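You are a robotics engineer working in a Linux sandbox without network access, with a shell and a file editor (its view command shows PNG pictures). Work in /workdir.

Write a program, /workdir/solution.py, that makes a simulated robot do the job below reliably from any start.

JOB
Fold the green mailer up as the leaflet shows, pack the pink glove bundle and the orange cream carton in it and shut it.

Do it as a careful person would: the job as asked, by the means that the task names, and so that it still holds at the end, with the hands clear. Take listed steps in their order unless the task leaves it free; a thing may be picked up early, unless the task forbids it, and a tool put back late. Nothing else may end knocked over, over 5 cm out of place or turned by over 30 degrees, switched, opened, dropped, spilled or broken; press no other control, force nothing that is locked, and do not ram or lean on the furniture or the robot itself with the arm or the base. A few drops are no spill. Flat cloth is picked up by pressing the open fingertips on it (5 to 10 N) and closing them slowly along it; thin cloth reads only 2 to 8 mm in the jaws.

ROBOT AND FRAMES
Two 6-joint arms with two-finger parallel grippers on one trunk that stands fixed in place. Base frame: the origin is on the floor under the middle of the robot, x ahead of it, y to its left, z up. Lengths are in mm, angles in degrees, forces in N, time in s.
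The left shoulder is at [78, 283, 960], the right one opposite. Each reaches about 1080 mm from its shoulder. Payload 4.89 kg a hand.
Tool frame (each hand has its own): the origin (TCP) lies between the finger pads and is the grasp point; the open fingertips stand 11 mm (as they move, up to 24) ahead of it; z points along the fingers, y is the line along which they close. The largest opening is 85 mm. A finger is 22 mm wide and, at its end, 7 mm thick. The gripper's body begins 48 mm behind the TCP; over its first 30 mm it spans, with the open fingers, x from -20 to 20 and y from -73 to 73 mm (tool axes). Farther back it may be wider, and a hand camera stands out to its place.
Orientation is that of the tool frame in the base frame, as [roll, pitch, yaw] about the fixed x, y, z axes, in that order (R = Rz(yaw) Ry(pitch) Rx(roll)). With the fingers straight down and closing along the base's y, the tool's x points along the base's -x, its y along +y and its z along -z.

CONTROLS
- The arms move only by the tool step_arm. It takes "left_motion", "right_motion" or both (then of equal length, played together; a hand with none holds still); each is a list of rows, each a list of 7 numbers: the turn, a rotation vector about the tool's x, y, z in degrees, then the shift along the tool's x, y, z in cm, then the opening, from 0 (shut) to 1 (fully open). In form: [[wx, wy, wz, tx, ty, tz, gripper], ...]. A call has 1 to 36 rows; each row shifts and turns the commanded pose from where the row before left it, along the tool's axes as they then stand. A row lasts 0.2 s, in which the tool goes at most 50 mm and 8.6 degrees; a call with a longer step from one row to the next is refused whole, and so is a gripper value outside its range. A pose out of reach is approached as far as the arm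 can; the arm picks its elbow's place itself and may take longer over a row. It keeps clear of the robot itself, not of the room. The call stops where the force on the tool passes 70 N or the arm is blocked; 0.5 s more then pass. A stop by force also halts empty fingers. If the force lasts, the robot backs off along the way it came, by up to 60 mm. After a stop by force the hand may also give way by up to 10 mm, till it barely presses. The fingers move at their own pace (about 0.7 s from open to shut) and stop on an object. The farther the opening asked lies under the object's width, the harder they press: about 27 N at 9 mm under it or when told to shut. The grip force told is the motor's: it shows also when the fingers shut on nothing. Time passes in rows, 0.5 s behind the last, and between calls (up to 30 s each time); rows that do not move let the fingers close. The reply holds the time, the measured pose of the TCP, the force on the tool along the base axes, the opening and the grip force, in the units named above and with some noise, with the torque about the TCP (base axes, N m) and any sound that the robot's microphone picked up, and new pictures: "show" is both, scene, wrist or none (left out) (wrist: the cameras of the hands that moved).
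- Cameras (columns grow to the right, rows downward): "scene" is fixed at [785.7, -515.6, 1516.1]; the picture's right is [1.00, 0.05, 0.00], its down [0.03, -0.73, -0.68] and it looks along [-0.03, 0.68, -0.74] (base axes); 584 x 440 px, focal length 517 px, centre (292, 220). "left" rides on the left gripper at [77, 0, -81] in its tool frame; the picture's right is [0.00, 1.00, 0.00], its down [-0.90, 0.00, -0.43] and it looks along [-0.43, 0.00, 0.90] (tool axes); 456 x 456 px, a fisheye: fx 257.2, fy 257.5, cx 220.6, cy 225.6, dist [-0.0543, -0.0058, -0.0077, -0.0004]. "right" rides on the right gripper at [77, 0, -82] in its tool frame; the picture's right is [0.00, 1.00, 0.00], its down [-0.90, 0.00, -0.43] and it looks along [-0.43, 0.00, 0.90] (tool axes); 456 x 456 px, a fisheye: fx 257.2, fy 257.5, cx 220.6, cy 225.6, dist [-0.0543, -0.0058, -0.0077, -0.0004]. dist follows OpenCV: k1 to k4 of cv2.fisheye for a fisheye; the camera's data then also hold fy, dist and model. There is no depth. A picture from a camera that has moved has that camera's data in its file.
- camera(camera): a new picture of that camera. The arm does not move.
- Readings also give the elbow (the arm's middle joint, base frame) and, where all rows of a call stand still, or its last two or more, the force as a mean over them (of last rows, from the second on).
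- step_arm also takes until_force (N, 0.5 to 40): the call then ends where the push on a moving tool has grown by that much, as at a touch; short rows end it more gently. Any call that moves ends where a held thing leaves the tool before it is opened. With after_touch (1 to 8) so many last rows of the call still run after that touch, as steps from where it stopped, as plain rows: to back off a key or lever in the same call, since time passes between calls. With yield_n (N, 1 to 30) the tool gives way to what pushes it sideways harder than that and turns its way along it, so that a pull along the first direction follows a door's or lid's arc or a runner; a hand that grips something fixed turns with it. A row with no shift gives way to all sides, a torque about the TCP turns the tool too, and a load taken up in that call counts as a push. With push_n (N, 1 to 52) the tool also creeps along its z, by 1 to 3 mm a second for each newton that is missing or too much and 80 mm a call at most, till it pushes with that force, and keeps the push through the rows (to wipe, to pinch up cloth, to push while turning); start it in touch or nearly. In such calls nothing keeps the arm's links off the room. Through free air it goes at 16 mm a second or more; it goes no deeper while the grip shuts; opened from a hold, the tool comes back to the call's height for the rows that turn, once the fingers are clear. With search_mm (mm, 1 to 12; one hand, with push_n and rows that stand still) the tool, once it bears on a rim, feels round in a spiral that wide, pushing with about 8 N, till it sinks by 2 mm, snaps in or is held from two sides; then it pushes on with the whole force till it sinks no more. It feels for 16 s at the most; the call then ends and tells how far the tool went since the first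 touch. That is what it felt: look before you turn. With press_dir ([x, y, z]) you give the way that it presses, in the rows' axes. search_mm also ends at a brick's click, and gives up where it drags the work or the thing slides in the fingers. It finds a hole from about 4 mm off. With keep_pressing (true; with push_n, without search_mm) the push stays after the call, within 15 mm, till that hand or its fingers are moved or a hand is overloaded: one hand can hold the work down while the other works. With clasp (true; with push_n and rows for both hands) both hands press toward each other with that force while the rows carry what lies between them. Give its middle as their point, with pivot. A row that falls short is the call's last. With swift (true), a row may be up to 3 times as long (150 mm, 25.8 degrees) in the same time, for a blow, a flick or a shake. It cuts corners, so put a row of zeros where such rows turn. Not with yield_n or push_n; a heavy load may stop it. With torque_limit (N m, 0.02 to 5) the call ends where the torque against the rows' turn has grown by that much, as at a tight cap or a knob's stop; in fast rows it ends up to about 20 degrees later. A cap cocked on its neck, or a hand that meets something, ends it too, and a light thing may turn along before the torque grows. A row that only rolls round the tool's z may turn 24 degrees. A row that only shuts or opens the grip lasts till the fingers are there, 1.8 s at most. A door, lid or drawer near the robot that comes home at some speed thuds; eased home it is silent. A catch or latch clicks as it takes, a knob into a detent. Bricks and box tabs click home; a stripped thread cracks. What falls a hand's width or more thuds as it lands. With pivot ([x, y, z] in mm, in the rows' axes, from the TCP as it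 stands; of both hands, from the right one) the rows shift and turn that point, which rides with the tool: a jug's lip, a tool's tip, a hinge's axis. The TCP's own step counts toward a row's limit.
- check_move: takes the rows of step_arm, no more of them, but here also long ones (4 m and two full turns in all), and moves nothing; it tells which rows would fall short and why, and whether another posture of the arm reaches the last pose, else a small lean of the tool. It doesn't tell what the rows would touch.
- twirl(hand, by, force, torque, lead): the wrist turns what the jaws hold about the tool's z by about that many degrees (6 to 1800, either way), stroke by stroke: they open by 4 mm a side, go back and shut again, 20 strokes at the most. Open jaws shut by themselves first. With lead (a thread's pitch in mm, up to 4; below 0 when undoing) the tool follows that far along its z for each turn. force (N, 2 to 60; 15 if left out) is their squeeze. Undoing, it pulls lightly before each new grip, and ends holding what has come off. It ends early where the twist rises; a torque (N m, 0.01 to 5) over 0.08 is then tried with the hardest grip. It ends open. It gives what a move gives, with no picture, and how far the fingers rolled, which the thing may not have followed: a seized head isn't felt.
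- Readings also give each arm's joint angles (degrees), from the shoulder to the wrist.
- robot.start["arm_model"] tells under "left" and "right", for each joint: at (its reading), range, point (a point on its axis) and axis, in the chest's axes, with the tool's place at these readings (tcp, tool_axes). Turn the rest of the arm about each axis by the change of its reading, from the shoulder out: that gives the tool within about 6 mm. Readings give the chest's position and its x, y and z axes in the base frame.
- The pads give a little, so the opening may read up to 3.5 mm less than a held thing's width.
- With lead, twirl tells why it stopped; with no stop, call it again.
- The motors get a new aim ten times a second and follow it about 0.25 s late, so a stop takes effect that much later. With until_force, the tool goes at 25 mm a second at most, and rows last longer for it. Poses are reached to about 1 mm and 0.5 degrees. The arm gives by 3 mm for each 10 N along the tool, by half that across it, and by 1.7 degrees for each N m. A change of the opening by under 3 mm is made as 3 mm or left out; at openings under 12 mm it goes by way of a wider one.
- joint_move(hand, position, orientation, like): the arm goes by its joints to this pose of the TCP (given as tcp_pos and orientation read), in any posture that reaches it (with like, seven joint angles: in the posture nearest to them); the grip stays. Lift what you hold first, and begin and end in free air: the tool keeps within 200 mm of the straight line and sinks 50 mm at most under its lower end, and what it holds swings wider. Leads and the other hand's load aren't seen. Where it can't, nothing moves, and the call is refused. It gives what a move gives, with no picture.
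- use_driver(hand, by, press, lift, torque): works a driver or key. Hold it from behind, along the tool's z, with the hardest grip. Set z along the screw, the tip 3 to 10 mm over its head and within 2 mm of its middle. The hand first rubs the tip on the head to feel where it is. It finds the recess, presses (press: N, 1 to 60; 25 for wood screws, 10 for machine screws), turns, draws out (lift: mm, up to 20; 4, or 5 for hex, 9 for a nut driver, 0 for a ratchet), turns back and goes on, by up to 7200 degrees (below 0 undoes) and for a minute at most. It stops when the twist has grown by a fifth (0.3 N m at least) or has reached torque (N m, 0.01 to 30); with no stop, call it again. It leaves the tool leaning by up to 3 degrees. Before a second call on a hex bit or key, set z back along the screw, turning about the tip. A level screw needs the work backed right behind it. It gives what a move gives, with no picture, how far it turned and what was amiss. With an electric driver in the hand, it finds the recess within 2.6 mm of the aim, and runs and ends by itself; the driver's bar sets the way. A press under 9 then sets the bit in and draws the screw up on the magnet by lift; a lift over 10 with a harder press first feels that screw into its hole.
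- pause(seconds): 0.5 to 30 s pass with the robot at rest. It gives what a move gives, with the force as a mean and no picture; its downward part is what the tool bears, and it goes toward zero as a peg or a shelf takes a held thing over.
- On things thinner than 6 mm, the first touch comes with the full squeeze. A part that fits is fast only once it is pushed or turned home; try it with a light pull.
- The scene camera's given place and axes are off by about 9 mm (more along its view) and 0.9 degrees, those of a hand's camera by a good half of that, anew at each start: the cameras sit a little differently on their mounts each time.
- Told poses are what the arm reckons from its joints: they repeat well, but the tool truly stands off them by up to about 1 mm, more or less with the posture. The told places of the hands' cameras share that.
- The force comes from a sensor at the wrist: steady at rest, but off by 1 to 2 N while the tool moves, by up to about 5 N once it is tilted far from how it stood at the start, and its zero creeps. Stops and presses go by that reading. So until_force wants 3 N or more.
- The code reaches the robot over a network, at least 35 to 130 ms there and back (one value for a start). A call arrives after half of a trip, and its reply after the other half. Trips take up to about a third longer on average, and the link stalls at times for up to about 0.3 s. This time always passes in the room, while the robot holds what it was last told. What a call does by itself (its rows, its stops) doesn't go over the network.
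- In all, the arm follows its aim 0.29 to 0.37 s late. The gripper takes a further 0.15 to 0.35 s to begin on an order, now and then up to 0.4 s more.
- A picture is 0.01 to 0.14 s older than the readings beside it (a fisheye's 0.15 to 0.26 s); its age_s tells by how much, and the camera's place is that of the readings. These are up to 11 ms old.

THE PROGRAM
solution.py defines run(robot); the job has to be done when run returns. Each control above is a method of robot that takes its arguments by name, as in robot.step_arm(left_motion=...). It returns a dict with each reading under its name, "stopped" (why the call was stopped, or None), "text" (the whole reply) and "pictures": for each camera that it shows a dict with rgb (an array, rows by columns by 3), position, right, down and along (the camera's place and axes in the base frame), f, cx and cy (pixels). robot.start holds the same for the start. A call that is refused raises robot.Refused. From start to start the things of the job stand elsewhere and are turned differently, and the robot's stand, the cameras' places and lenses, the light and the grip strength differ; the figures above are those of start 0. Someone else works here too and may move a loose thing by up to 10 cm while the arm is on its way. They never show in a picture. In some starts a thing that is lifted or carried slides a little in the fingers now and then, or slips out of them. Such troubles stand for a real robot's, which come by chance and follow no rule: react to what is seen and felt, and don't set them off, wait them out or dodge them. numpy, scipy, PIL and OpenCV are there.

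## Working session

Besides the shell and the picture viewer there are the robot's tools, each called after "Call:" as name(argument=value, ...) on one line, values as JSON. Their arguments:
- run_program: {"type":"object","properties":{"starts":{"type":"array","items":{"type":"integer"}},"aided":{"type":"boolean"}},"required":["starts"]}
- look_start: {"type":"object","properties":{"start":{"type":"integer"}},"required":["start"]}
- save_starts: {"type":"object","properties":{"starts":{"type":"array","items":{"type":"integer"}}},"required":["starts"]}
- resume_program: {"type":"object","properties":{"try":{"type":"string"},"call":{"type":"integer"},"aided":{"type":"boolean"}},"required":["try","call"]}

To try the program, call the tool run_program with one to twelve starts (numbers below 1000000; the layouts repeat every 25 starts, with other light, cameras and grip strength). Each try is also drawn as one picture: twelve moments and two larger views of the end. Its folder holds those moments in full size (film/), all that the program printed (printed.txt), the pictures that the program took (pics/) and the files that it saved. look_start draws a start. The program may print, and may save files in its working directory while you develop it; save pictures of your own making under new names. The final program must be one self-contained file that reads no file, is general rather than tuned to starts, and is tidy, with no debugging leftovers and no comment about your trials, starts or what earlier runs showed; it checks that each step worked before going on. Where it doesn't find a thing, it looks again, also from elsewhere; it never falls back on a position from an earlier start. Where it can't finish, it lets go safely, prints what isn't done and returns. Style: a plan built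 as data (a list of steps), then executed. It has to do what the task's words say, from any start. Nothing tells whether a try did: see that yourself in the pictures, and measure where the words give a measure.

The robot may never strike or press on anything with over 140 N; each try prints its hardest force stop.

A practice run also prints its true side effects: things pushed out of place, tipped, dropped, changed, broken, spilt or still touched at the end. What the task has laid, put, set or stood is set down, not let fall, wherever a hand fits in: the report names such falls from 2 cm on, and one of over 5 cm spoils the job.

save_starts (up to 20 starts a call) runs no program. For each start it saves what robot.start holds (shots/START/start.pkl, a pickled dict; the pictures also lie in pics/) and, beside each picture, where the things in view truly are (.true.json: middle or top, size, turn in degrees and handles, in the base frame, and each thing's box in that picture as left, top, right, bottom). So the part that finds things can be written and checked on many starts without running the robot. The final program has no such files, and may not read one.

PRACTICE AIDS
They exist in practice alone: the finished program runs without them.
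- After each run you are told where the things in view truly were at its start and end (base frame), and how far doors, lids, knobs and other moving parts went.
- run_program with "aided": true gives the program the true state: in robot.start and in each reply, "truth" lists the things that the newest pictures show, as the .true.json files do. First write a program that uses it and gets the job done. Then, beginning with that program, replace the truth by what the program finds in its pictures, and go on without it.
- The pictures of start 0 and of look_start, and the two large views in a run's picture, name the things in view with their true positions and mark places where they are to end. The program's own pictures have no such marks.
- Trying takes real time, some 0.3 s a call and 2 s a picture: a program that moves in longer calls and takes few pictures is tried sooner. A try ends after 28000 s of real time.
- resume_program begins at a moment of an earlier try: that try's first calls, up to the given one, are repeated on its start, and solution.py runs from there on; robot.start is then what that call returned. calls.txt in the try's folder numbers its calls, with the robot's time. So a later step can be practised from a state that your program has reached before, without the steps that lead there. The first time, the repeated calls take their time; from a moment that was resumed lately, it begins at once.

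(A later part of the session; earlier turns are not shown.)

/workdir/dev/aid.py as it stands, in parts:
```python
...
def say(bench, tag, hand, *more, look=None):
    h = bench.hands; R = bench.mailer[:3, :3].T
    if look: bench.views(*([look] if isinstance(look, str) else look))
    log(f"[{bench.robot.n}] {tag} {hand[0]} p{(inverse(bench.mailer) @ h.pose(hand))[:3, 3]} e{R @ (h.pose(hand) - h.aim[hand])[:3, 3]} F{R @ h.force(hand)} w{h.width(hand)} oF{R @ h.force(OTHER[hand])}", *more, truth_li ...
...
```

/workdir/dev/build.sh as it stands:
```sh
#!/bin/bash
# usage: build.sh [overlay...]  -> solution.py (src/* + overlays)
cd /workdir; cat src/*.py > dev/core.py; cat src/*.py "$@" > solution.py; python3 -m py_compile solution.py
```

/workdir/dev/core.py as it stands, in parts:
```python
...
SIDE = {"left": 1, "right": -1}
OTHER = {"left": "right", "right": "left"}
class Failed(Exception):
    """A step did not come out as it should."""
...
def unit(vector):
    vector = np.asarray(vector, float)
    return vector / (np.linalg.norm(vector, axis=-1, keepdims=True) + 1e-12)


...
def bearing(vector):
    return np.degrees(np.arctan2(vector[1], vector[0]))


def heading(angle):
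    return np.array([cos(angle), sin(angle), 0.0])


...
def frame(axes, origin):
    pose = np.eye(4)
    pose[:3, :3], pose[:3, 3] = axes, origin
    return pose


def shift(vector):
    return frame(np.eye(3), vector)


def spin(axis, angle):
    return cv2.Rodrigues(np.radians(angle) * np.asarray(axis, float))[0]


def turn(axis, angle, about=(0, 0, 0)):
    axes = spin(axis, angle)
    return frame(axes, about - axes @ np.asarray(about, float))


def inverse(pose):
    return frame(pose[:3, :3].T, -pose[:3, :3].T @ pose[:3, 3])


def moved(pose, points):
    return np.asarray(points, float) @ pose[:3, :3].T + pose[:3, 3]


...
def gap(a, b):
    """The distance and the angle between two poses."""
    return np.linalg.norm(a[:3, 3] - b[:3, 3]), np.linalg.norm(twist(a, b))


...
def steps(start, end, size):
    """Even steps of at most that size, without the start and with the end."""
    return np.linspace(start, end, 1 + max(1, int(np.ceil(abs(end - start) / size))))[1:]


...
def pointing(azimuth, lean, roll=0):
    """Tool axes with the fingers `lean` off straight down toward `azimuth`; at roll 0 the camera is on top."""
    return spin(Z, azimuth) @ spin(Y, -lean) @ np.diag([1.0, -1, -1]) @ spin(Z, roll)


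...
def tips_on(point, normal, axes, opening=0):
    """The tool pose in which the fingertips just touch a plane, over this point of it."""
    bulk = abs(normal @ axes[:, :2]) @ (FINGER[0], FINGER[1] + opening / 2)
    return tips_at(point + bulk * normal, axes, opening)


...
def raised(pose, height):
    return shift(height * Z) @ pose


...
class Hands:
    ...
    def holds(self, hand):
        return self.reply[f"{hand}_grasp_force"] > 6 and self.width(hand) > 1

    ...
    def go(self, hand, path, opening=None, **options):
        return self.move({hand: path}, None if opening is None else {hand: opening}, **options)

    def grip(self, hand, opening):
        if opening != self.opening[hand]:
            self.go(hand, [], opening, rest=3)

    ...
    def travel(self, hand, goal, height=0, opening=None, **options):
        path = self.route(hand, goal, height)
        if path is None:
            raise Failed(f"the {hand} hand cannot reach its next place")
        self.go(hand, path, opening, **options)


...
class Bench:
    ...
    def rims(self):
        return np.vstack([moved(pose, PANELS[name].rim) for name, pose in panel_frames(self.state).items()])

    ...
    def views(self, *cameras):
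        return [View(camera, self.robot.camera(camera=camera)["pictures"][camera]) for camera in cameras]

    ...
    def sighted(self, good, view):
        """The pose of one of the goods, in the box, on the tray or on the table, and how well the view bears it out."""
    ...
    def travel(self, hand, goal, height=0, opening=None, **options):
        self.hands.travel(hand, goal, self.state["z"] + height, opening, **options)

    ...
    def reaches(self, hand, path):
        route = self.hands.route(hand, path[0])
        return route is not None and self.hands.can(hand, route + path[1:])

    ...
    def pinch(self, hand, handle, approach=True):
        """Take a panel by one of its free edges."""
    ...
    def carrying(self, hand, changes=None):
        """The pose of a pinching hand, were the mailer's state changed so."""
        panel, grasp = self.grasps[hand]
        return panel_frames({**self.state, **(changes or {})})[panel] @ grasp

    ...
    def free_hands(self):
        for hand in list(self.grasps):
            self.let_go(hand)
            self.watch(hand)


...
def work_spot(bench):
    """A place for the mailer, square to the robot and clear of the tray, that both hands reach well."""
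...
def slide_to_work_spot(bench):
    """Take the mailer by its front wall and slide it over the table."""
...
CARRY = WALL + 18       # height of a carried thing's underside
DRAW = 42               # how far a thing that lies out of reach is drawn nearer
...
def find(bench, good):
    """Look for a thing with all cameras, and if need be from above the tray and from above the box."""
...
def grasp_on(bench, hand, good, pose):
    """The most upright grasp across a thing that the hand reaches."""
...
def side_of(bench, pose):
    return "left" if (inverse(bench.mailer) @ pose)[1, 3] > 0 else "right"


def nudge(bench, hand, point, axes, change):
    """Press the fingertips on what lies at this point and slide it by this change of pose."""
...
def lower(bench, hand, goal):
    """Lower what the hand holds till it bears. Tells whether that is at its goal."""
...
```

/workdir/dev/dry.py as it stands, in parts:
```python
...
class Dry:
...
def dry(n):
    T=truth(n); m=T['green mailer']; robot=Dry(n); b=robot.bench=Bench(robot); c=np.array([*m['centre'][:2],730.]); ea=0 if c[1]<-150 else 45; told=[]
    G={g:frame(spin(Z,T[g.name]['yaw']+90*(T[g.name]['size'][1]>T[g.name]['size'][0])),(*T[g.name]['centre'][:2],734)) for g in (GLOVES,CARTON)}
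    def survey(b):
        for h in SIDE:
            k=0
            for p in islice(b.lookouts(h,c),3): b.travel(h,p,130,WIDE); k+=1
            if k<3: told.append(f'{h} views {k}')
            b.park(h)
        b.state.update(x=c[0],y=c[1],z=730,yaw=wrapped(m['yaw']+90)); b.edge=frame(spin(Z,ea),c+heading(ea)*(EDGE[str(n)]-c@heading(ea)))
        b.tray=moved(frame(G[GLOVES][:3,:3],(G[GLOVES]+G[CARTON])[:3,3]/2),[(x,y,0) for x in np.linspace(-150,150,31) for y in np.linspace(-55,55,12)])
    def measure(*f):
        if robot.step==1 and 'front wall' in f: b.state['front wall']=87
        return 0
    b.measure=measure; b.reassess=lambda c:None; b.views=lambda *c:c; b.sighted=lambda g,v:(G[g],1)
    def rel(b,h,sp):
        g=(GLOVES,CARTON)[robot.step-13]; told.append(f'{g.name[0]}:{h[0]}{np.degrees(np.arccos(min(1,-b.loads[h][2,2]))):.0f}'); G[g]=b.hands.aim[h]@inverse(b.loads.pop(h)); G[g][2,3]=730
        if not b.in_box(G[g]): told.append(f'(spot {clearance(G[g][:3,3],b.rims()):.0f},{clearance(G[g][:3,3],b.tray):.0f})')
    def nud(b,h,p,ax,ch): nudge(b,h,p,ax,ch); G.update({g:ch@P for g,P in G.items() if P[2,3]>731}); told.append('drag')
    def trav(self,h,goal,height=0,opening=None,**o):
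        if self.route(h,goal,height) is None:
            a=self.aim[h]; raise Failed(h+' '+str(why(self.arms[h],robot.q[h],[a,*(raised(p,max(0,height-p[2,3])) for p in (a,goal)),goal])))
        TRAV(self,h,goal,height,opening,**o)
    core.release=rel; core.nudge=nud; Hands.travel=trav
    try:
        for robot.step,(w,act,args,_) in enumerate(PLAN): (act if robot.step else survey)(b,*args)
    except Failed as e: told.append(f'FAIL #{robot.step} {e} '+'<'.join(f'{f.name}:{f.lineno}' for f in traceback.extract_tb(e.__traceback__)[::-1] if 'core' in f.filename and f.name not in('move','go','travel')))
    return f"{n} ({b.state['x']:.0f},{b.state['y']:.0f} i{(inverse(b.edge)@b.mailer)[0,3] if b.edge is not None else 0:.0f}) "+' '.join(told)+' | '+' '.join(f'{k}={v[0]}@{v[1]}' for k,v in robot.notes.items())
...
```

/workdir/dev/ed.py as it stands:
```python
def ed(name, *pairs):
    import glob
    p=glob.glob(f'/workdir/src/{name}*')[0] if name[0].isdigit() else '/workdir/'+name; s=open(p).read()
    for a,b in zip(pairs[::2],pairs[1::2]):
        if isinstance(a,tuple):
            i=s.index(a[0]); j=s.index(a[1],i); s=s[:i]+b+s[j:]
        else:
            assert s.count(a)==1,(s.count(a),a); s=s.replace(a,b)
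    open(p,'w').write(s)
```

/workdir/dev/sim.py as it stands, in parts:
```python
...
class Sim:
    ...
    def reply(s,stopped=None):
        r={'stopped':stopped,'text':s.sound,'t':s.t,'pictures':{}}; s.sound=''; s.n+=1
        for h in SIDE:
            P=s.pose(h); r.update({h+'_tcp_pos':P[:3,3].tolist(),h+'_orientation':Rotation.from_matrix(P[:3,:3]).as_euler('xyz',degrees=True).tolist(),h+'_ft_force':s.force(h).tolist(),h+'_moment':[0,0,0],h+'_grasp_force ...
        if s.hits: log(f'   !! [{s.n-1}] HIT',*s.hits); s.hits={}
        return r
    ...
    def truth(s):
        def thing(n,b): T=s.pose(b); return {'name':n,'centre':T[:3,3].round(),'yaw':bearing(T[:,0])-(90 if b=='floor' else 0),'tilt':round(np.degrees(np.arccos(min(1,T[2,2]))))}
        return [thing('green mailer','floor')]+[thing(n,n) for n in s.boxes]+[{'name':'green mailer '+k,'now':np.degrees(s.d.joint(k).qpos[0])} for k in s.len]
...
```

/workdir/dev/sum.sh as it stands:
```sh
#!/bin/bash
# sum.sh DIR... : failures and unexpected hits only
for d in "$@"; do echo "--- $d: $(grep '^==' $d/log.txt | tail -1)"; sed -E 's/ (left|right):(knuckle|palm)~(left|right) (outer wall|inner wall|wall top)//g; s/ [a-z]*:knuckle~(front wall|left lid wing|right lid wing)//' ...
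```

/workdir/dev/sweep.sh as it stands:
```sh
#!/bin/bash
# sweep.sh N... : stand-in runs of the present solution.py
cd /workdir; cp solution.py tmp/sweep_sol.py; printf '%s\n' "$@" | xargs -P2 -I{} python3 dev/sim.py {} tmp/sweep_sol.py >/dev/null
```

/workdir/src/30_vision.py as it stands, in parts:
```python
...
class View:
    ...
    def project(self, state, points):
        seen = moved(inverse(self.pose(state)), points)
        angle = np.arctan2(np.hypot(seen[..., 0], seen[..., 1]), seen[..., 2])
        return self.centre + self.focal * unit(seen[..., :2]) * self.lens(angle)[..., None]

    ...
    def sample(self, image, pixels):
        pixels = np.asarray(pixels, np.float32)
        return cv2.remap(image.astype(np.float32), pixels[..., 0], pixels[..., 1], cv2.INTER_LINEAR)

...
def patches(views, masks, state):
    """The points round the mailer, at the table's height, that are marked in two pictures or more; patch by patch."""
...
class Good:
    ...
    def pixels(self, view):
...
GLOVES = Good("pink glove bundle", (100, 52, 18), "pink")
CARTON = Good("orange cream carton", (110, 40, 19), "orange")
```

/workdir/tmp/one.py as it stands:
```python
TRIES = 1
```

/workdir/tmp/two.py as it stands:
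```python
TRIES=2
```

```bash
cd /workdir && PYTHONPATH=dev python3 - <<'EOF'
from ed import ed
ed('70',
('def draw_nearer','def lower'),
'''def draw_nearer(bench, hand, good, pose, view):
    """Slide a far thing toward the hand's arm; with its tray, if it lies on that. Gives its new pose."""
    on_tray = pose[2, 3] > bench.state["z"]
    way = bearing(pose[:3, 3] - bench.hands.arms[hand].base)
    lengthwise = pose[:3, 0] * np.sign(pose[:3, 0] @ heading(way))
    change = shift(-DRAW * (lengthwise if on_tray and bench.drawn else heading(way)))
    spots = [moved(pose, good.height * Z) + share * change[:3, 3] for share in (0.2, 0.5)]
    if with_tray := on_tray and not bench.drawn:
        ring = np.array([16 * heading(angle) for angle in range(0, 360, 30)])
        spots = bench.tray_middle - 38 * heading(way) + sorted(product(range(-90, 91, 6), range(-90, 91, 6), [0]),
                                                               key=np.linalg.norm)
        spots = spots[view.sample(view.blue, view.project(bench.state, spots[:, None] + ring)).min(axis=1) > 0.5]
    for lean, spot in product((30, 45, 58), spots[:20]):
        axes = pointing(way, lean, 180 if lean < 50 else 90 * SIDE[hand])
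        if bench.reaches(hand, [raised(tips_on(spot, Z, axes), height) for height in (CARRY, 0)]):
            nudge(bench, hand, spot, axes, change)
            if with_tray:
                bench.drawn, bench.tray = True, moved(change, bench.tray)
            return change @ pose
    raise Failed(f"the {good.name} lies out of reach")


def pick(bench, hand, good, pose):
    """Look closely, take the thing gently by its sides and lift it."""
    hands = bench.hands
    for _ in range(9):
        if (grasp := grasp_on(bench, hand, good, pose)) is not None:
            hover = raised(grasp, 45)
        else:
            base = hands.arms[hand].base * (1, 1, 0) + bench.state["z"] * Z
            way = pose[:3, 3] - base
            hover = frame(pointing(bearing(way), 30, 180), base + 850 * unit(way) + 160 * Z)
        crossing = side_of(bench, hands.aim[hand]) != side_of(bench, pose)
        bench.travel(hand, hover, 260 if crossing else 120, good.width + 24)
        view, = bench.views(hand)
        seen, share = bench.sighted(good, view)
        say(bench, f"close look {share:.2f}", hand, share and seen[:3, 3], (inverse(pose) @ hover)[:3, 2] * 100, look=hand)
        if share < 0.6:
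            pose = find(bench, good)
        elif np.linalg.norm((seen - pose)[:3, 3]) > 8:
            pose = seen
        elif (grasp := grasp_on(bench, hand, good, seen)) is None:
            pose = draw_nearer(bench, hand, good, seen, view)
        else:
            break
    else:
        raise Failed(f"the {good.name} keeps eluding the hand")
    bench.travel(hand, raised(grasp, 30))
    if hands.go(hand, [grasp], pace=6, until_force=8) and hands.pose(hand)[2, 3] > grasp[2, 3] + 3:
        raise Failed(f"the fingers do not get down beside the {good.name}")
    for opening in range(good.width - 2, good.height - 6, -3):
        hands.grip(hand, opening)
        if hands.holds(hand):
            break
    say(bench, "gripped", hand, hands.reply[f"{hand}_grasp_force"])
    bench.loads[hand] = inverse(seen) @ grasp
    hands.go(hand, [raised(grasp, 40)], pace=15, laden=True)
    if not hands.holds(hand):
        raise Failed(f"the {good.name} is not in the hand")


''',
'''    taken, held = np.vstack([bench.tray, bench.rims()]), bench.loads[hand]
''','''    things = [view.blue | GLOVES.pixels(view) | CARTON.pixels(view) for view in bench.seen]
    taken = np.vstack([bench.tray, bench.rims(), patches(bench.seen, things, bench.state)[0]])
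    held = bench.loads[hand]
''',
('''    s = SIDE[side]
    places''','def leave_box'),
'''    s = SIDE[side]
    held = turn(Z, 180 * (held[0, 0] > 0)) @ held       # the hand's camera trails
    stations = (((35, s * 170, CARRY), 45), ((-45, s * 88, CARRY), 45), ((-58, s * 35, CARRY), 80),
                ((-8, 0, CARRY), 90), ((0, 0, bench.stack), 90), ((10, 0, CARRY), 90))
    *path, beyond = (bench.mailer @ frame(spin(Z, -s * yaw), place) @ held for place, yaw in stations)
    return path if held[2, 2] < -0.999 and bench.reaches(hand, [*path, beyond]) else None


''',
'''    if not lower(bench, hand, path[-1]):
''','''    if bench.measure() > 20 or not lower(bench, hand, path[-1]):
''',
'''        pose = find(bench, good)
        lie =''','''        bench.check_place()
        pose = find(bench, good)
        lie =''')
ed('50',
'''            if self.measure(*folds) < 12:
                return
''','''            if self.measure(*folds) < 12:
                return self.check_place()
''',
'''    def in_box(self''','''    @property
    def displaced(self):
        return self.spot is not None and max(np.divide(gap(self.spot, self.mailer), (45, 15))) > 1

    def check_place(self):
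        if self.displaced:
            raise Failed("the mailer has left its place")

    def in_box(self''',
'''        self.tray = None ''','''        self.spot = None    # where the mailer is worked on, once it has been brought there
        self.tray = None ''')
ed('60','steps(start, 147, 8)','steps(start, 149, 8)','steps(147, 60, 12)','steps(149, 60, 12)','bench.state[name]) - 18','bench.state[name]) - 20',
'''    hand = OTHER[bench.near_hand]
    bench.pinch(hand, "front wall")
''','''    hand, bench.spot = OTHER[bench.near_hand], None
    bench.pinch(hand, "front wall")
''',
'''    goal, held = work_spot(bench), inverse(bench.mailer) @ bench.carrying(hand)
''','''    goal = bench.spot = work_spot(bench)
    held = inverse(bench.mailer) @ bench.carrying(hand)
''')
ed('80',
'''            try:
                action(bench, *arguments)
''','''            try:
                if bench.displaced and action is not slide_to_work_spot:
                    bench.free_hands()
                    slide_to_work_spot(bench)
                    bench.free_hands()
                action(bench, *arguments)
''')
EOF
sed -n 60,80p dev/dry.py | cut -c1-250
```

```text
        if not b.in_box(G[g]): told.append(f'(spot {clearance(G[g][:3,3],b.rims()):.0f},{clearance(G[g][:3,3],b.tray):.0f})')
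    def nud(b,h,p,ax,ch): nudge(b,h,p,ax,ch); G.update({g:ch@P for g,P in G.items() if P[2,3]>731}); told.append('drag')
    def trav(self,h,goal,height=0,opening=None,**o):
        if self.route(h,goal,height) is None:
            a=self.aim[h]; raise Failed(h+' '+str(why(self.arms[h],robot.q[h],[a,*(raised(p,max(0,height-p[2,3])) for p in (a,goal)),goal])))
        TRAV(self,h,goal,height,opening,**o)
    core.release=rel; core.nudge=nud; Hands.travel=trav
    try:
        for robot.step,(w,act,args,_) in enumerate(PLAN): (act if robot.step else survey)(b,*args)
    except Failed as e: told.append(f'FAIL #{robot.step} {e} '+'<'.join(f'{f.name}:{f.lineno}' for f in traceback.extract_tb(e.__traceback__)[::-1] if 'core' in f.filename and f.name not in('move','go','travel')))
    return f"{n} ({b.state['x']:.0f},{b.state['y']:.0f} i{(inverse(b.edge)@b.mailer)[0,3] if b.edge is not None else 0:.0f}) "+' '.join(told)+' | '+' '.join(f'{k}={v[0]}@{v[1]}' for k,v in robot.notes.items())
TRAV=Hands.travel
if __name__=='__main__':
    from multiprocessing import Pool
    for l in Pool(2).imap(dry,[int(a) for a in sys.argv[1:]] or range(25)): print(l)
```

```bash
cd /workdir && PYTHONPATH=dev python3 - <<'EOF'
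from ed import ed
ed('dev/dry.py',"b.views=lambda *c:c;","b.views=lambda *c:[FV()]*len(c); core.patches=lambda *a:(np.zeros((0,3)),);",
"    def survey(b):","""    TR=frame(G[GLOVES][:3,:3],(G[GLOVES]+G[CARTON])[:3,3]/2)
    class FV:
        blue=None
        def project(s,st,p): return p
        def sample(s,im,p):
            ins=lambda F,a,c:(abs(moved(inverse(F),p)[...,:2])<(a,c)).all(-1)
            return ins(TR,150,55)&~ins(G[GLOVES],55,30)&~ins(G[CARTON],60,25)
    def survey(b):""")
EOF
dev/build.sh dev/aid.py tmp/two.py && python3 dev/dry.py 2>&1 | sed 's/#3llow=814@slip_under:[0-9]*//' | cut -c1-200
```

```text
0 (645,164 i136) p:r0 o:r38 (spot 125,110) o:r0 | 
1 (695,221 i112) p:r30 (spot 103,107) p:r0 drag o:r38 (spot 96,98) o:r0 |  #12rlow=808@hold_down:802 #15rlow=808@hold_down:802
2 (645,164 i136) p:r0 o:r38 (spot 128,106) o:r0 |  #13relbow=14@pick:1285
3 (623,149 i160) p:r0 o:r38 (spot 222,103) o:r0 | 
4 (643,166 i136) FAIL #13 the pink glove bundle lies out of reach draw_nearer:1271<pick:1294<fetch:1387<pack:1401 | 
5 (643,166 i136) drag p:r38 (spot 114,103) p:r0 o:r15 (spot 114,103) o:r0 | 
6 (644,165 i136) p:r0 o:r38 (spot 129,106) o:r0 |  #13relbow=14@pick:1285
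7 (630,143 i160) p:r0 o:r30 (spot 136,104) o:r0 | 
8 (642,167 i136) p:r0 o:r38 (spot 135,114) o:r0 |  #13relbow=10@pick:1285
9 (626,146 i160) p:r0 o:r30 (spot 169,117) o:r0 | 
10 (496,-4 i160) p:r0 o:r0 | #1lplate=48@raise_front_wall:953 
11 (646,163 i136) p:r0 o:r38 (spot 139,102) o:r0 |  #13relbow=15@pick:1285
12 (546,-13 i160) p:r0 o:r0 | #1lplate=69@raise_front_wall:953 
13 (593,109 i160) p:r0 o:r15 (spot 179,107) o:r0 | 
14 (646,162 i136) p:r0 o:r30 (spot 100,104) o:r0 |  #14relbow=16@pick:1285
15 (628,144 i160) p:r0 o:r15 (spot 126,106) o:r0 |  #14relbow=17@pick:1285
16 (661,185 i112) p:r15 (spot 96,92) p:r0 o:r38 (spot 96,92) o:r0 |  #12rlow=814@hold_down:802 #15rlow=814@hold_down:802
17 (663,253 i112) p:r15 (spot 91,85) p:r0 drag o:r38 (spot 86,80) o:r0 |  #12rlow=801@hold_down:802 #15rlow=801@hold_down:802
18 (625,147 i160) p:r0 o:r30 (spot 154,109) o:r0 | 
19 (644,165 i136) p:r0 o:r38 (spot 129,106) o:r0 |  #13relbow=14@pick:1285
20 (647,162 i136) p:r0 o:r30 (spot 103,110) o:r0 |  #14relbow=17@pick:1285
21 (596,4 i160) p:r0 o:r0 | 
22 (496,-18 i160) p:r0 o:r0 | #1lplate=50@raise_front_wall:953 
23 (625,147 i160) p:r0 o:r30 (spot 181,109) o:r0 | 
24 (546,-5 i160) p:r0 o:r0 | #1lplate=63@raise_front_wall:953 
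```

```bash
cd /workdir && PYTHONPATH=dev python3 - <<'EOF'
from ed import ed
ed('70','16 * heading(angle)','12 * heading(angle)')
EOF
dev/build.sh dev/aid.py tmp/one.py && python3 dev/dry.py 4 5 1 17 | cut -c1-150 && dev/sweep.sh 4 17 && N=14 dev/sum.sh tmp/sim/4 tmp/sim/17
```

```text
4 (643,166 i136) drag p:r38 (spot 125,113) p:r0 o:r38 (spot 125,113) o:r0 | #3llow=814@slip_under:1002
5 (643,166 i136) drag p:r38 (spot 114,103) p:r0 o:r15 (spot 114,103) o:r0 | #3llow=814@slip_under:1002
1 (695,221 i112) p:r30 (spot 103,107) p:r0 drag o:r38 (spot 96,98) o:r0 | #3llow=814@slip_under:1002 #12rlow=808@hold_down:802 #15rlow=808@hold_down:8
17 (663,253 i112) p:r15 (spot 91,85) p:r0 drag o:r38 (spot 86,80) o:r0 | #3llow=814@slip_under:1002 #12rlow=801@hold_down:802 #15rlow=801@hold_down:80
--- tmp/sim/4: == [407] t=542 #14 pack the orange cream carton
 #13 !! [299] HIT right:finger~tray
 #13 !! [301] HIT right:finger~tray
 #13 !! [309] HIT right:finger~tray
 #13 !! [310] HIT right:finger~tray
 #15 !! [417] HIT left:knuckle~tuck flap
 #15 XX [433] shut_lid:1198 [-10.5 171.3 170. ] [ -8.1 -169.7 170. ]
 #15 >> Could not shut the lid: the lid does not stay shut
--- tmp/sim/17: == [407] t=540 #14 pack the orange cream carton
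 #12 !! [267] HIT right:WRIST-LOW
 #12 !! [268] HIT right:WRIST-LOW
 #12 !! [272] HIT right:WRIST-LOW
 #12 !! [273] HIT right:WRIST-LOW
 #12 !! [274] HIT right:WRIST-LOW
 #12 !! [275] HIT right:WRIST-LOW
 #12 !! [278] HIT right:WRIST-LOW
 #12 !! [279] HIT right:WRIST-LOW
 #12 !! [280] HIT right:WRIST-LOW
 #12 !! [281] HIT right:WRIST-LOW
 #13 !! [299] HIT right:finger~tray
 #13 !! [303] HIT right:finger~table
 #14 !! [354] HIT right:finger~tray
 #14 !! [356] HIT right:finger~tray
```

```bash
cd /workdir && cat > dev/final.sh <<'EOF'
#!/bin/bash
# final.sh : src/* without the dev lines -> solution.py
cd /workdir; cat src/*.py | grep -vE '^\s+(say\(|(self|bench)\.note\()' > solution.py; python3 -m py_compile solution.py; grep -nE 'say\(|note\(|truth' solution.py; wc -l solution.py
EOF
chmod +x dev/final.sh
N=40 dev/sum.sh tmp/sim/17 | grep -v "WRIST-LOW\|finger~t" ; dev/build.sh dev/aid.py; cp -r src bak/src_ctx6b
```

```text
--- tmp/sim/17: == [407] t=540 #14 pack the orange cream carton
 #15 XX [418] shut_lid:1184 [ 33.7 -1.1 197.4] [ -7.4 -102.3 81. ]
 #15 >> Could not shut the lid: something is in the lid's way
```

Call:
run_program(starts=[27,29,30,35,41,46], aided=true)

```text
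start 27: the program ran to its end; ended at 727 s after 416 calls; force stops 0; side effects: none; picture: runs/030_start27/film.png
truly, at the start (base frame, mm): green mailer middle [679.0, 85.0, 731.0], turned -62.0 degrees; pink glove bundle middle [915.0, -111.0, 743.0], turned -45.0 degrees; green mailer inside top [683.0, 87.0, 733.0], turned -62.0 degrees; orange cream carton middle [1014.0, -12.0, 743.0], turned -45.0 degrees; green mailer left inner wall middle [589.0, 252.0, 731.0], turned to 0.0 degrees (shut 90.0, open 0.0); green mailer left wall top middle [606.0, 221.0, 731.0], turned to 0.0 degrees (shut 90.0, open 0.0); green mailer left back ear middle [703.0, 223.0, 731.0], turned to 0.0 degrees (shut 90.0, open 0.0); green mailer left outer wall middle [622.0, 191.0, 731.0], turned to -0.0 degrees (shut 90.0, open 0.0); green mailer left lid wing middle [785.0, 256.0, 731.0], turned to 0.0 degrees (shut 90.0, open 0.0); green mailer left front ear middle [551.0, 141.0, 731.0], turned to -0.0 degrees (shut 90.0, open 0.0); green mailer back wall middle [757.0, 127.0, 731.0], turned to -0.0 degrees (shut 90.0, open 0.0); green mailer lid middle [833.0, 168.0, 731.0], turned to -0.0 degrees (shut 90.0, open 0.0); green mailer front wall middle [602.0, 43.0, 731.0], turned to -0.0 degrees (shut 90.0, open 0.0); green mailer right front ear middle [655.0, -53.0, 731.0], turned to -0.0 degrees (shut 90.0, open 0.0); green mailer tuck flap middle [905.0, 207.0, 731.0], turned to -0.0 degrees (shut 90.0, open 0.0); green mailer right back ear middle [808.0, 29.0, 731.0], turned to 0.0 degrees (shut 90.0, open 0.0)
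truly, at the end (base frame, mm): green mailer right wall top middle [647.0, 78.0, 794.0], turned to 91.3 degrees (shut 90.0, open 0.0); green mailer left wall top middle [663.0, 248.0, 794.0], turned to 91.5 degrees (shut 90.0, open 0.0); green mailer right outer wall middle [647.0, 75.0, 763.0], turned to 89.6 degrees (shut 90.0, open 0.0); green mailer right lid wing middle [649.0, 87.0, 769.0], turned to 91.5 degrees (shut 90.0, open 0.0); green mailer left outer wall middle [663.0, 251.0, 763.0], turned to 89.6 degrees (shut 90.0, open 0.0); green mailer right inner wall middle [647.0, 82.0, 763.0], turned to 88.1 degrees (shut 90.0, open 0.0); green mailer left lid wing middle [663.0, 239.0, 769.0], turned to 91.0 degrees (shut 90.0, open 0.0); green mailer left inner wall middle [662.0, 244.0, 763.0], turned to 87.8 degrees (shut 90.0, open 0.0); green mailer lid middle [655.0, 163.0, 792.0], turned to 91.2 degrees (shut 90.0, open 0.0); green mailer front wall middle [598.0, 168.0, 763.0], turned to 89.3 degrees (shut 90.0, open 0.0); green mailer back wall middle [710.0, 158.0, 763.0], turned to 91.1 degrees (shut 90.0, open 0.0); small blue tray middle [965.0, -61.0, 734.0], turned -45.0 degrees
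truly, parts that move: green mailer left inner wall turns from 90 (shut) to 0 (open) degrees: 0 at the start, 0 to 110.1 on the way, 87.8 at the end; green mailer left wall top turns from 90 (shut) to 0 (open) degrees: 0 at the start, 0 to 95.8 on the way, 91.5 at the end; green mailer left back ear turns from 90 (shut) to 0 (open) degrees: 0 at the start, -1.9 to 150.3 on the way, 89.5 at the end; green mailer left outer wall turns from 90 (shut) to 0 (open) degrees: -0 at the start, -0 to 90.5 on the way, 89.6 at the end; green mailer left lid wing turns from 90 (shut) to 0 (open) degrees: 0 at the start, 0 to 152.7 on the way, 91 at the end; green mailer left front ear turns from 90 (shut) to 0 (open) degrees: -0 at the start, -16.8 to 156 on the way, 89.5 at the end; green mailer back wall turns from 90 (shut) to 0 (open) degrees: -0 at the start, -0 to 135.8 on the way, 91.1 at the end; green mailer lid turns from 90 (shut) to 0 (open) degrees: -0 at the start, -44 to 91.2 on the way, 91.2 at the end
The mailer is folded, packed and shut.

start 29: the program ran to its end; ended at 774 s after 438 calls; force stops 0; side effects: none; picture: runs/030_start29/film.png
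truly, at the start (base frame, mm): green mailer middle [752.0, 133.0, 731.0], turned -41.0 degrees; pink glove bundle middle [985.0, -108.0, 743.0], turned -153.0 degrees; green mailer inside top [755.0, 136.0, 733.0], turned -41.0 degrees; orange cream carton middle [1049.0, -232.0, 743.0], turned -153.0 degrees; green mailer left back ear middle [725.0, 270.0, 731.0], turned to 0.0 degrees (shut 90.0, open 0.0); green mailer left lid wing middle [790.0, 331.0, 731.0], turned to 0.0 degrees (shut 90.0, open 0.0); green mailer left inner wall middle [609.0, 256.0, 731.0], turned to 0.0 degrees (shut 90.0, open 0.0); green mailer left wall top middle [635.0, 234.0, 731.0], turned to 0.0 degrees (shut 90.0, open 0.0); green mailer left outer wall middle [661.0, 211.0, 731.0], turned to -0.0 degrees (shut 90.0, open 0.0); green mailer back wall middle [809.0, 200.0, 731.0], turned to -0.0 degrees (shut 90.0, open 0.0); green mailer lid middle [866.0, 265.0, 731.0], turned to -0.0 degrees (shut 90.0, open 0.0); green mailer tuck flap middle [920.0, 328.0, 731.0], turned to -0.0 degrees (shut 90.0, open 0.0); green mailer left front ear middle [612.0, 139.0, 731.0], turned to -0.0 degrees (shut 90.0, open 0.0); green mailer front wall middle [695.0, 66.0, 731.0], turned to 0.0 degrees (shut 90.0, open 0.0); green mailer right lid wing middle [942.0, 200.0, 731.0], turned to 0.0 degrees (shut 90.0, open 0.0); green mailer right back ear middle [892.0, 127.0, 731.0], turned to 0.0 degrees (shut 90.0, open 0.0)
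truly, at the end (base frame, mm): green mailer left wall top middle [644.0, 256.0, 794.0], turned to 91.9 degrees (shut 90.0, open 0.0); green mailer right wall top middle [649.0, 86.0, 794.0], turned to 91.5 degrees (shut 90.0, open 0.0); green mailer left outer wall middle [643.0, 259.0, 763.0], turned to 89.6 degrees (shut 90.0, open 0.0); green mailer right outer wall middle [649.0, 82.0, 763.0], turned to 89.6 degrees (shut 90.0, open 0.0); green mailer left lid wing middle [645.0, 248.0, 769.0], turned to 89.0 degrees (shut 90.0, open 0.0); green mailer right lid wing middle [650.0, 96.0, 769.0], turned to 94.1 degrees (shut 90.0, open 0.0); green mailer left inner wall middle [644.0, 252.0, 763.0], turned to 87.4 degrees (shut 90.0, open 0.0); green mailer right inner wall middle [649.0, 90.0, 763.0], turned to 87.9 degrees (shut 90.0, open 0.0); green mailer lid middle [647.0, 171.0, 792.0], turned to 91.2 degrees (shut 90.0, open 0.0); green mailer front wall middle [590.0, 169.0, 763.0], turned to 89.3 degrees (shut 90.0, open 0.0); green mailer back wall middle [702.0, 173.0, 763.0], turned to 91.1 degrees (shut 90.0, open 0.0); small blue tray middle [983.0, -186.0, 734.0], turned -159.0 degrees
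truly, parts that move: green mailer left back ear turns from 90 (shut) to 0 (open) degrees: 0 at the start, -2.2 to 149.6 on the way, 89.5 at the end; green mailer left lid wing turns from 90 (shut) to 0 (open) degrees: 0 at the start, 0 to 146.5 on the way, 89 at the end; green mailer left inner wall turns from 90 (shut) to 0 (open) degrees: 0 at the start, 0 to 109.7 on the way, 87.4 at the end; green mailer left wall top turns from 90 (shut) to 0 (open) degrees: 0 at the start, 0 to 94.8 on the way, 91.9 at the end; green mailer left outer wall turns from 90 (shut) to 0 (open) degrees: -0 at the start, -0 to 90.4 on the way, 89.6 at the end; green mailer back wall turns from 90 (shut) to 0 (open) degrees: -0 at the start, -0 to 136.1 on the way, 91.1 at the end; green mailer lid turns from 90 (shut) to 0 (open) degrees: -0 at the start, -47.3 to 91.3 on the way, 91.2 at the end; green mailer tuck flap turns from 90 (shut) to 0 (open) degrees: -0 at the start, -0.7 to 109.8 on the way, 88.3 at the end
The mailer is folded, packed and shut.

start 30: the program ran to its end; ended at 806 s after 495 calls; force stops 0; side effects: none; picture: runs/030_start30/film.png
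truly, at the start (base frame, mm): green mailer middle [700.0, 96.0, 731.0], turned -55.0 degrees; pink glove bundle middle [1071.0, -181.0, 743.0], turned 44.0 degrees; green mailer inside top [703.0, 99.0, 733.0], turned -55.0 degrees; orange cream carton middle [974.0, -81.0, 743.0], turned 44.0 degrees; green mailer left outer wall middle [631.0, 195.0, 731.0], turned to -0.0 degrees (shut 90.0, open 0.0); green mailer left wall top middle [611.0, 223.0, 731.0], turned to 0.0 degrees (shut 90.0, open 0.0); green mailer left inner wall middle [591.0, 251.0, 731.0], turned to 0.0 degrees (shut 90.0, open 0.0); green mailer left back ear middle [708.0, 236.0, 731.0], turned to 0.0 degrees (shut 90.0, open 0.0); green mailer left front ear middle [566.0, 137.0, 731.0], turned to -0.0 degrees (shut 90.0, open 0.0); green mailer back wall middle [772.0, 147.0, 731.0], turned to -0.0 degrees (shut 90.0, open 0.0); green mailer front wall middle [628.0, 46.0, 731.0], turned to 0.0 degrees (shut 90.0, open 0.0); green mailer left lid wing middle [786.0, 278.0, 731.0], turned to 0.0 degrees (shut 90.0, open 0.0); green mailer lid middle [843.0, 196.0, 731.0], turned to -0.0 degrees (shut 90.0, open 0.0); green mailer right outer wall middle [768.0, -2.0, 731.0], turned to -0.0 degrees (shut 90.0, open 0.0); green mailer right back ear middle [834.0, 56.0, 731.0], turned to 0.0 degrees (shut 90.0, open 0.0); green mailer right front ear middle [691.0, -44.0, 731.0], turned to -0.0 degrees (shut 90.0, open 0.0)
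truly, at the end (base frame, mm): green mailer right wall top middle [644.0, 82.0, 794.0], turned to 93.4 degrees (shut 90.0, open 0.0); green mailer left wall top middle [647.0, 253.0, 794.0], turned to 93.6 degrees (shut 90.0, open 0.0); green mailer right outer wall middle [644.0, 79.0, 763.0], turned to 89.6 degrees (shut 90.0, open 0.0); green mailer right lid wing middle [645.0, 91.0, 769.0], turned to 92.5 degrees (shut 90.0, open 0.0); green mailer left outer wall middle [647.0, 256.0, 763.0], turned to 89.6 degrees (shut 90.0, open 0.0); green mailer right inner wall middle [644.0, 86.0, 763.0], turned to 86.0 degrees (shut 90.0, open 0.0); green mailer left lid wing middle [648.0, 244.0, 769.0], turned to 90.7 degrees (shut 90.0, open 0.0); green mailer left inner wall middle [647.0, 249.0, 763.0], turned to 85.8 degrees (shut 90.0, open 0.0); green mailer lid middle [646.0, 167.0, 792.0], turned to 91.3 degrees (shut 90.0, open 0.0); green mailer front wall middle [589.0, 168.0, 763.0], turned to 89.3 degrees (shut 90.0, open 0.0); green mailer back wall middle [701.0, 166.0, 763.0], turned to 91.1 degrees (shut 90.0, open 0.0); small blue tray middle [984.0, -145.0, 734.0], turned 41.0 degrees
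truly, parts that move: green mailer left outer wall turns from 90 (shut) to 0 (open) degrees: -0 at the start, -0 to 90.6 on the way, 89.6 at the end; green mailer left wall top turns from 90 (shut) to 0 (open) degrees: 0 at the start, 0 to 96.7 on the way, 93.6 at the end; green mailer left inner wall turns from 90 (shut) to 0 (open) degrees: 0 at the start, 0 to 110.8 on the way, 85.8 at the end; green mailer left back ear turns from 90 (shut) to 0 (open) degrees: 0 at the start, -2.3 to 150.6 on the way, 89.5 at the end; green mailer left front ear turns from 90 (shut) to 0 (open) degrees: -0 at the start, -20.1 to 158.8 on the way, 89.5 at the end; green mailer back wall turns from 90 (shut) to 0 (open) degrees: -0 at the start, -0 to 136.2 on the way, 91.1 at the end; green mailer front wall turns from 90 (shut) to 0 (open) degrees: 0 at the start, 0 to 143.6 on the way, 89.3 at the end; green mailer left lid wing turns from 90 (shut) to 0 (open) degrees: 0 at the start, 0 to 152.3 on the way, 90.7 at the end
Could not roll the left side over: the tabs of the left wall did not click home
The mailer is folded, packed and shut.

start 35: the program ran to its end; ended at 716 s after 412 calls; force stops 0; side effects: none; picture: runs/030_start35/film.png
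truly, at the start (base frame, mm): green mailer middle [491.0, -284.0, 731.0], turned -139.0 degrees; pink glove bundle middle [490.0, -647.0, 743.0], turned 168.0 degrees; green mailer inside top [493.0, -287.0, 733.0], turned -139.0 degrees; orange cream carton middle [460.0, -784.0, 743.0], turned 168.0 degrees; stock card middle [240.0, -967.0, 851.0], turned -176.0 degrees; green mailer left front ear middle [517.0, -146.0, 731.0], turned to -0.0 degrees (shut 90.0, open 0.0); rubber stamp middle [280.0, -1167.0, 889.0], turned 180.0 degrees; green mailer left inner wall middle [634.0, -160.0, 731.0], turned to 0.0 degrees (shut 90.0, open 0.0); green mailer left wall top middle [608.0, -183.0, 731.0], turned to 0.0 degrees (shut 90.0, open 0.0); green mailer left outer wall middle [581.0, -206.0, 731.0], turned to -0.0 degrees (shut 90.0, open 0.0); dust cloth middle [-67.0, -999.0, 851.0], its own corners [[54.0, -882.0, 851.0], [-184.0, -886.0, 852.0], [-183.0, -1107.0, 851.0], [55.0, -1104.0, 851.0]], 100% lying open; green mailer front wall middle [433.0, -217.0, 731.0], turned to 0.0 degrees (shut 90.0, open 0.0); green mailer left back ear middle [630.0, -278.0, 731.0], turned to 0.0 degrees (shut 90.0, open 0.0); green mailer back wall middle [548.0, -351.0, 731.0], turned to -0.0 degrees (shut 90.0, open 0.0); green mailer right front ear middle [351.0, -290.0, 731.0], turned to -0.0 degrees (shut 90.0, open 0.0); green mailer left lid wing middle [681.0, -351.0, 731.0], turned to 0.0 degrees (shut 90.0, open 0.0)
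truly, at the end (base frame, mm): green mailer left wall top middle [518.0, 83.0, 794.0], turned to 92.1 degrees (shut 90.0, open 0.0); green mailer right wall top middle [508.0, -87.0, 794.0], turned to 93.3 degrees (shut 90.0, open 0.0); green mailer left outer wall middle [518.0, 86.0, 763.0], turned to 89.6 degrees (shut 90.0, open 0.0); green mailer right outer wall middle [508.0, -90.0, 763.0], turned to 89.6 degrees (shut 90.0, open 0.0); green mailer left lid wing middle [518.0, 74.0, 769.0], turned to 92.0 degrees (shut 90.0, open 0.0); green mailer right lid wing middle [510.0, -78.0, 769.0], turned to 93.6 degrees (shut 90.0, open 0.0); green mailer left inner wall middle [517.0, 79.0, 763.0], turned to 87.3 degrees (shut 90.0, open 0.0); green mailer right inner wall middle [509.0, -83.0, 763.0], turned to 86.1 degrees (shut 90.0, open 0.0); green mailer lid middle [513.0, -2.0, 792.0], turned to 91.3 degrees (shut 90.0, open 0.0); green mailer front wall middle [456.0, 1.0, 763.0], turned to 89.3 degrees (shut 90.0, open 0.0); green mailer back wall middle [569.0, -5.0, 763.0], turned to 91.0 degrees (shut 90.0, open 0.0)
truly, parts that move: green mailer left front ear turns from 90 (shut) to 0 (open) degrees: -0 at the start, -19.9 to 158.2 on the way, 89.5 at the end; green mailer left inner wall turns from 90 (shut) to 0 (open) degrees: 0 at the start, 0 to 110.5 on the way, 87.3 at the end; green mailer left wall top turns from 90 (shut) to 0 (open) degrees: 0 at the start, 0 to 96.4 on the way, 92.1 at the end; green mailer left outer wall turns from 90 (shut) to 0 (open) degrees: -0 at the start, -0 to 90.6 on the way, 89.6 at the end; green mailer front wall turns from 90 (shut) to 0 (open) degrees: 0 at the start, 0 to 143.5 on the way, 89.3 at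 the end; green mailer left back ear turns from 90 (shut) to 0 (open) degrees: 0 at the start, -0.9 to 158.3 on the way, 89.6 at the end; green mailer back wall turns from 90 (shut) to 0 (open) degrees: -0 at the start, -0 to 134.9 on the way, 91 at the end; green mailer right front ear turns from 90 (shut) to 0 (open) degrees: -0 at the start, -19.9 to 158.2 on the way, 89.5 at the end
The mailer is folded, packed and shut.

start 41: the program ran to its end; ended at 866 s after 520 calls; force stops 0; side effects: none; picture: runs/030_start41/film.png
truly, at the start (base frame, mm): green mailer middle [737.0, 233.0, 731.0], turned -57.0 degrees; pink glove bundle middle [921.0, -48.0, 743.0], turned -44.0 degrees; green mailer inside top [740.0, 235.0, 733.0], turned -57.0 degrees; orange cream carton middle [1017.0, 53.0, 743.0], turned -44.0 degrees; green mailer left front ear middle [604.0, 279.0, 731.0], turned to -0.0 degrees (shut 90.0, open 0.0); green mailer left wall top middle [653.0, 364.0, 731.0], turned to 0.0 degrees (shut 90.0, open 0.0); green mailer left inner wall middle [635.0, 392.0, 731.0], turned to 0.0 degrees (shut 90.0, open 0.0); green mailer left outer wall middle [672.0, 334.0, 731.0], turned to -0.0 degrees (shut 90.0, open 0.0); green mailer front wall middle [663.0, 186.0, 731.0], turned to 0.0 degrees (shut 90.0, open 0.0); green mailer left back ear middle [750.0, 373.0, 731.0], turned to 0.0 degrees (shut 90.0, open 0.0); green mailer back wall middle [811.0, 281.0, 731.0], turned to -0.0 degrees (shut 90.0, open 0.0); green mailer left lid wing middle [830.0, 412.0, 731.0], turned to 0.0 degrees (shut 90.0, open 0.0); green mailer right front ear middle [723.0, 94.0, 731.0], turned to -0.0 degrees (shut 90.0, open 0.0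); green mailer right outer wall middle [801.0, 132.0, 731.0], turned to -0.0 degrees (shut 90.0, open 0.0); green mailer lid middle [884.0, 327.0, 731.0], turned to -0.0 degrees (shut 90.0, open 0.0); green mailer right back ear middle [869.0, 187.0, 731.0], turned to 0.0 degrees (shut 90.0, open 0.0)
truly, at the end (base frame, mm): green mailer middle [679.0, 177.0, 731.0], turned -92.0 degrees; pink glove bundle middle [677.0, 173.0, 742.0], turned 0.0 degrees; orange cream carton middle [680.0, 175.0, 760.0], turned -2.0 degrees; green mailer right lid wing middle [682.0, 101.0, 827.0], turned to 92.6 degrees (shut 90.0, open 0.0); green mailer left lid wing middle [687.0, 254.0, 827.0], turned to 88.7 degrees (shut 90.0, open 0.0); green mailer right wall top middle [676.0, 92.0, 794.0], turned to 93.0 degrees (shut 90.0, open 0.0); green mailer left wall top middle [682.0, 262.0, 794.0], turned to 93.6 degrees (shut 90.0, open 0.0); green mailer right outer wall middle [676.0, 88.0, 763.0], turned to 89.6 degrees (shut 90.0, open 0.0); green mailer left outer wall middle [682.0, 265.0, 763.0], turned to 89.6 degrees (shut 90.0, open 0.0); green mailer tuck flap middle [645.0, 178.0, 883.0], turned to 60.0 degrees (shut 90.0, open 0.0); green mailer lid middle [704.0, 176.0, 840.0], turned to 33.1 degrees (shut 90.0, open 0.0); green mailer front wall middle [622.0, 179.0, 763.0], turned to 89.4 degrees (shut 90.0, open 0.0); green mailer back wall middle [735.0, 175.0, 763.0], turned to 90.9 degrees (shut 90.0, open 0.0); small blue tray middle [969.0, 2.0, 734.0], turned -43.0 degrees; mailer leaflet middle [1014.0, 537.0, 863.0], turned -47.0 degrees
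truly, parts that move: green mailer left front ear turns from 90 (shut) to 0 (open) degrees: -0 at the start, -21.6 to 156.9 on the way, 89.5 at the end; green mailer left wall top turns from 90 (shut) to 0 (open) degrees: 0 at the start, 0 to 98 on the way, 93.6 at the end; green mailer left inner wall turns from 90 (shut) to 0 (open) degrees: 0 at the start, 0 to 109.5 on the way, 85.7 at the end; green mailer left outer wall turns from 90 (shut) to 0 (open) degrees: -0 at the start, -0 to 90.5 on the way, 89.6 at the end; green mailer front wall turns from 90 (shut) to 0 (open) degrees: 0 at the start, 0 to 144.2 on the way, 89.4 at the end; green mailer left back ear turns from 90 (shut) to 0 (open) degrees: 0 at the start, -2.1 to 151.9 on the way, 89.5 at the end; green mailer back wall turns from 90 (shut) to 0 (open) degrees: -0 at the start, -0 to 136.1 on the way, 90.9 at the end; green mailer left lid wing turns from 90 (shut) to 0 (open) degrees: 0 at the start, 0 to 149.3 on the way, 88.7 at the end
Could not pack the pink glove bundle: stopped in row 6 (right hand): the held thing left the tool; the commanded pose is now the measured one
Could not pack the orange cream carton: the orange cream carton is not in the hand
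Could not shut the lid: something is in the lid's way
Could not shut the lid: the right hand cannot reach its next place
Could not shut the lid: the right hand cannot reach its next place
Could not shut the lid: the right hand cannot reach its next place
Not done: shut the lid

start 46: the program ran to its end; ended at 715 s after 415 calls; force stops 0; side effects: none; picture: runs/030_start46/film.png
truly, at the start (base frame, mm): green mailer middle [584.0, -276.0, 731.0], turned -102.0 degrees; pink glove bundle middle [566.0, -656.0, 743.0], turned -84.0 degrees; green mailer inside top [588.0, -276.0, 733.0], turned -102.0 degrees; orange cream carton middle [705.0, -642.0, 743.0], turned -84.0 degrees; green mailer left inner wall middle [624.0, -91.0, 731.0], turned to 0.0 degrees (shut 90.0, open 0.0); green mailer right inner wall middle [545.0, -461.0, 731.0], turned to 0.0 degrees (shut 90.0, open 0.0); green mailer left wall top middle [617.0, -124.0, 731.0], turned to 0.0 degrees (shut 90.0, open 0.0); green mailer left front ear middle [523.0, -150.0, 731.0], turned to -0.0 degrees (shut 90.0, open 0.0); small blue tray middle [635.0, -649.0, 734.0], turned -84.0 degrees; green mailer right wall top middle [552.0, -427.0, 731.0], turned to 0.0 degrees (shut 90.0, open 0.0); green mailer left outer wall middle [609.0, -158.0, 731.0], turned to -0.0 degrees (shut 90.0, open 0.0); green mailer right outer wall middle [559.0, -393.0, 731.0], turned to -0.0 degrees (shut 90.0, open 0.0); green mailer right front ear middle [476.0, -365.0, 731.0], turned to -0.0 degrees (shut 90.0, open 0.0); green mailer left back ear middle [692.0, -186.0, 731.0], turned to 0.0 degrees (shut 90.0, open 0.0); green mailer right back ear middle [646.0, -401.0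, 731.0], turned to 0.0 degrees (shut 90.0, open 0.0); green mailer front wall middle [499.0, -257.0, 731.0], turned to 0.0 degrees (shut 90.0, open 0.0)
truly, at the end (base frame, mm): green mailer right wall top middle [600.0, -88.0, 794.0], turned to 92.8 degrees (shut 90.0, open 0.0); green mailer left wall top middle [607.0, 82.0, 794.0], turned to 93.2 degrees (shut 90.0, open 0.0); green mailer right outer wall middle [600.0, -92.0, 763.0], turned to 89.6 degrees (shut 90.0, open 0.0); green mailer right lid wing middle [601.0, -79.0, 769.0], turned to 92.8 degrees (shut 90.0, open 0.0); green mailer left outer wall middle [607.0, 85.0, 763.0], turned to 89.6 degrees (shut 90.0, open 0.0); green mailer right inner wall middle [600.0, -85.0, 763.0], turned to 86.5 degrees (shut 90.0, open 0.0); green mailer left lid wing middle [608.0, 73.0, 769.0], turned to 90.6 degrees (shut 90.0, open 0.0); green mailer left inner wall middle [607.0, 78.0, 763.0], turned to 86.1 degrees (shut 90.0, open 0.0); green mailer lid middle [604.0, -3.0, 792.0], turned to 91.3 degrees (shut 90.0, open 0.0); green mailer front wall middle [547.0, -1.0, 763.0], turned to 89.3 degrees (shut 90.0, open 0.0); green mailer back wall middle [659.0, -6.0, 763.0], turned to 91.0 degrees (shut 90.0, open 0.0)
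truly, parts that move: green mailer left inner wall turns from 90 (shut) to 0 (open) degrees: 0 at the start, 0 to 110.3 on the way, 86.1 at the end; green mailer right inner wall turns from 90 (shut) to 0 (open) degrees: 0 at the start, 0 to 109.3 on the way, 86.5 at the end; green mailer left wall top turns from 90 (shut) to 0 (open) degrees: 0 at the start, 0 to 95.9 on the way, 93.2 at the end; green mailer left front ear turns from 90 (shut) to 0 (open) degrees: -0 at the start, -18.4 to 157.9 on the way, 90 at the end; green mailer right wall top turns from 90 (shut) to 0 (open) degrees: 0 at the start, 0 to 99.1 on the way, 92.8 at the end; green mailer left outer wall turns from 90 (shut) to 0 (open) degrees: -0 at the start, -0 to 90.6 on the way, 89.6 at the end; green mailer right outer wall turns from 90 (shut) to 0 (open) degrees: -0 at the start, -0 to 90.4 on the way, 89.6 at the end; green mailer right front ear turns from 90 (shut) to 0 (open) degrees: -0 at the start, -18.4 to 159.9 on the way, 89.5 at the end
The mailer is folded, packed and shut.
```

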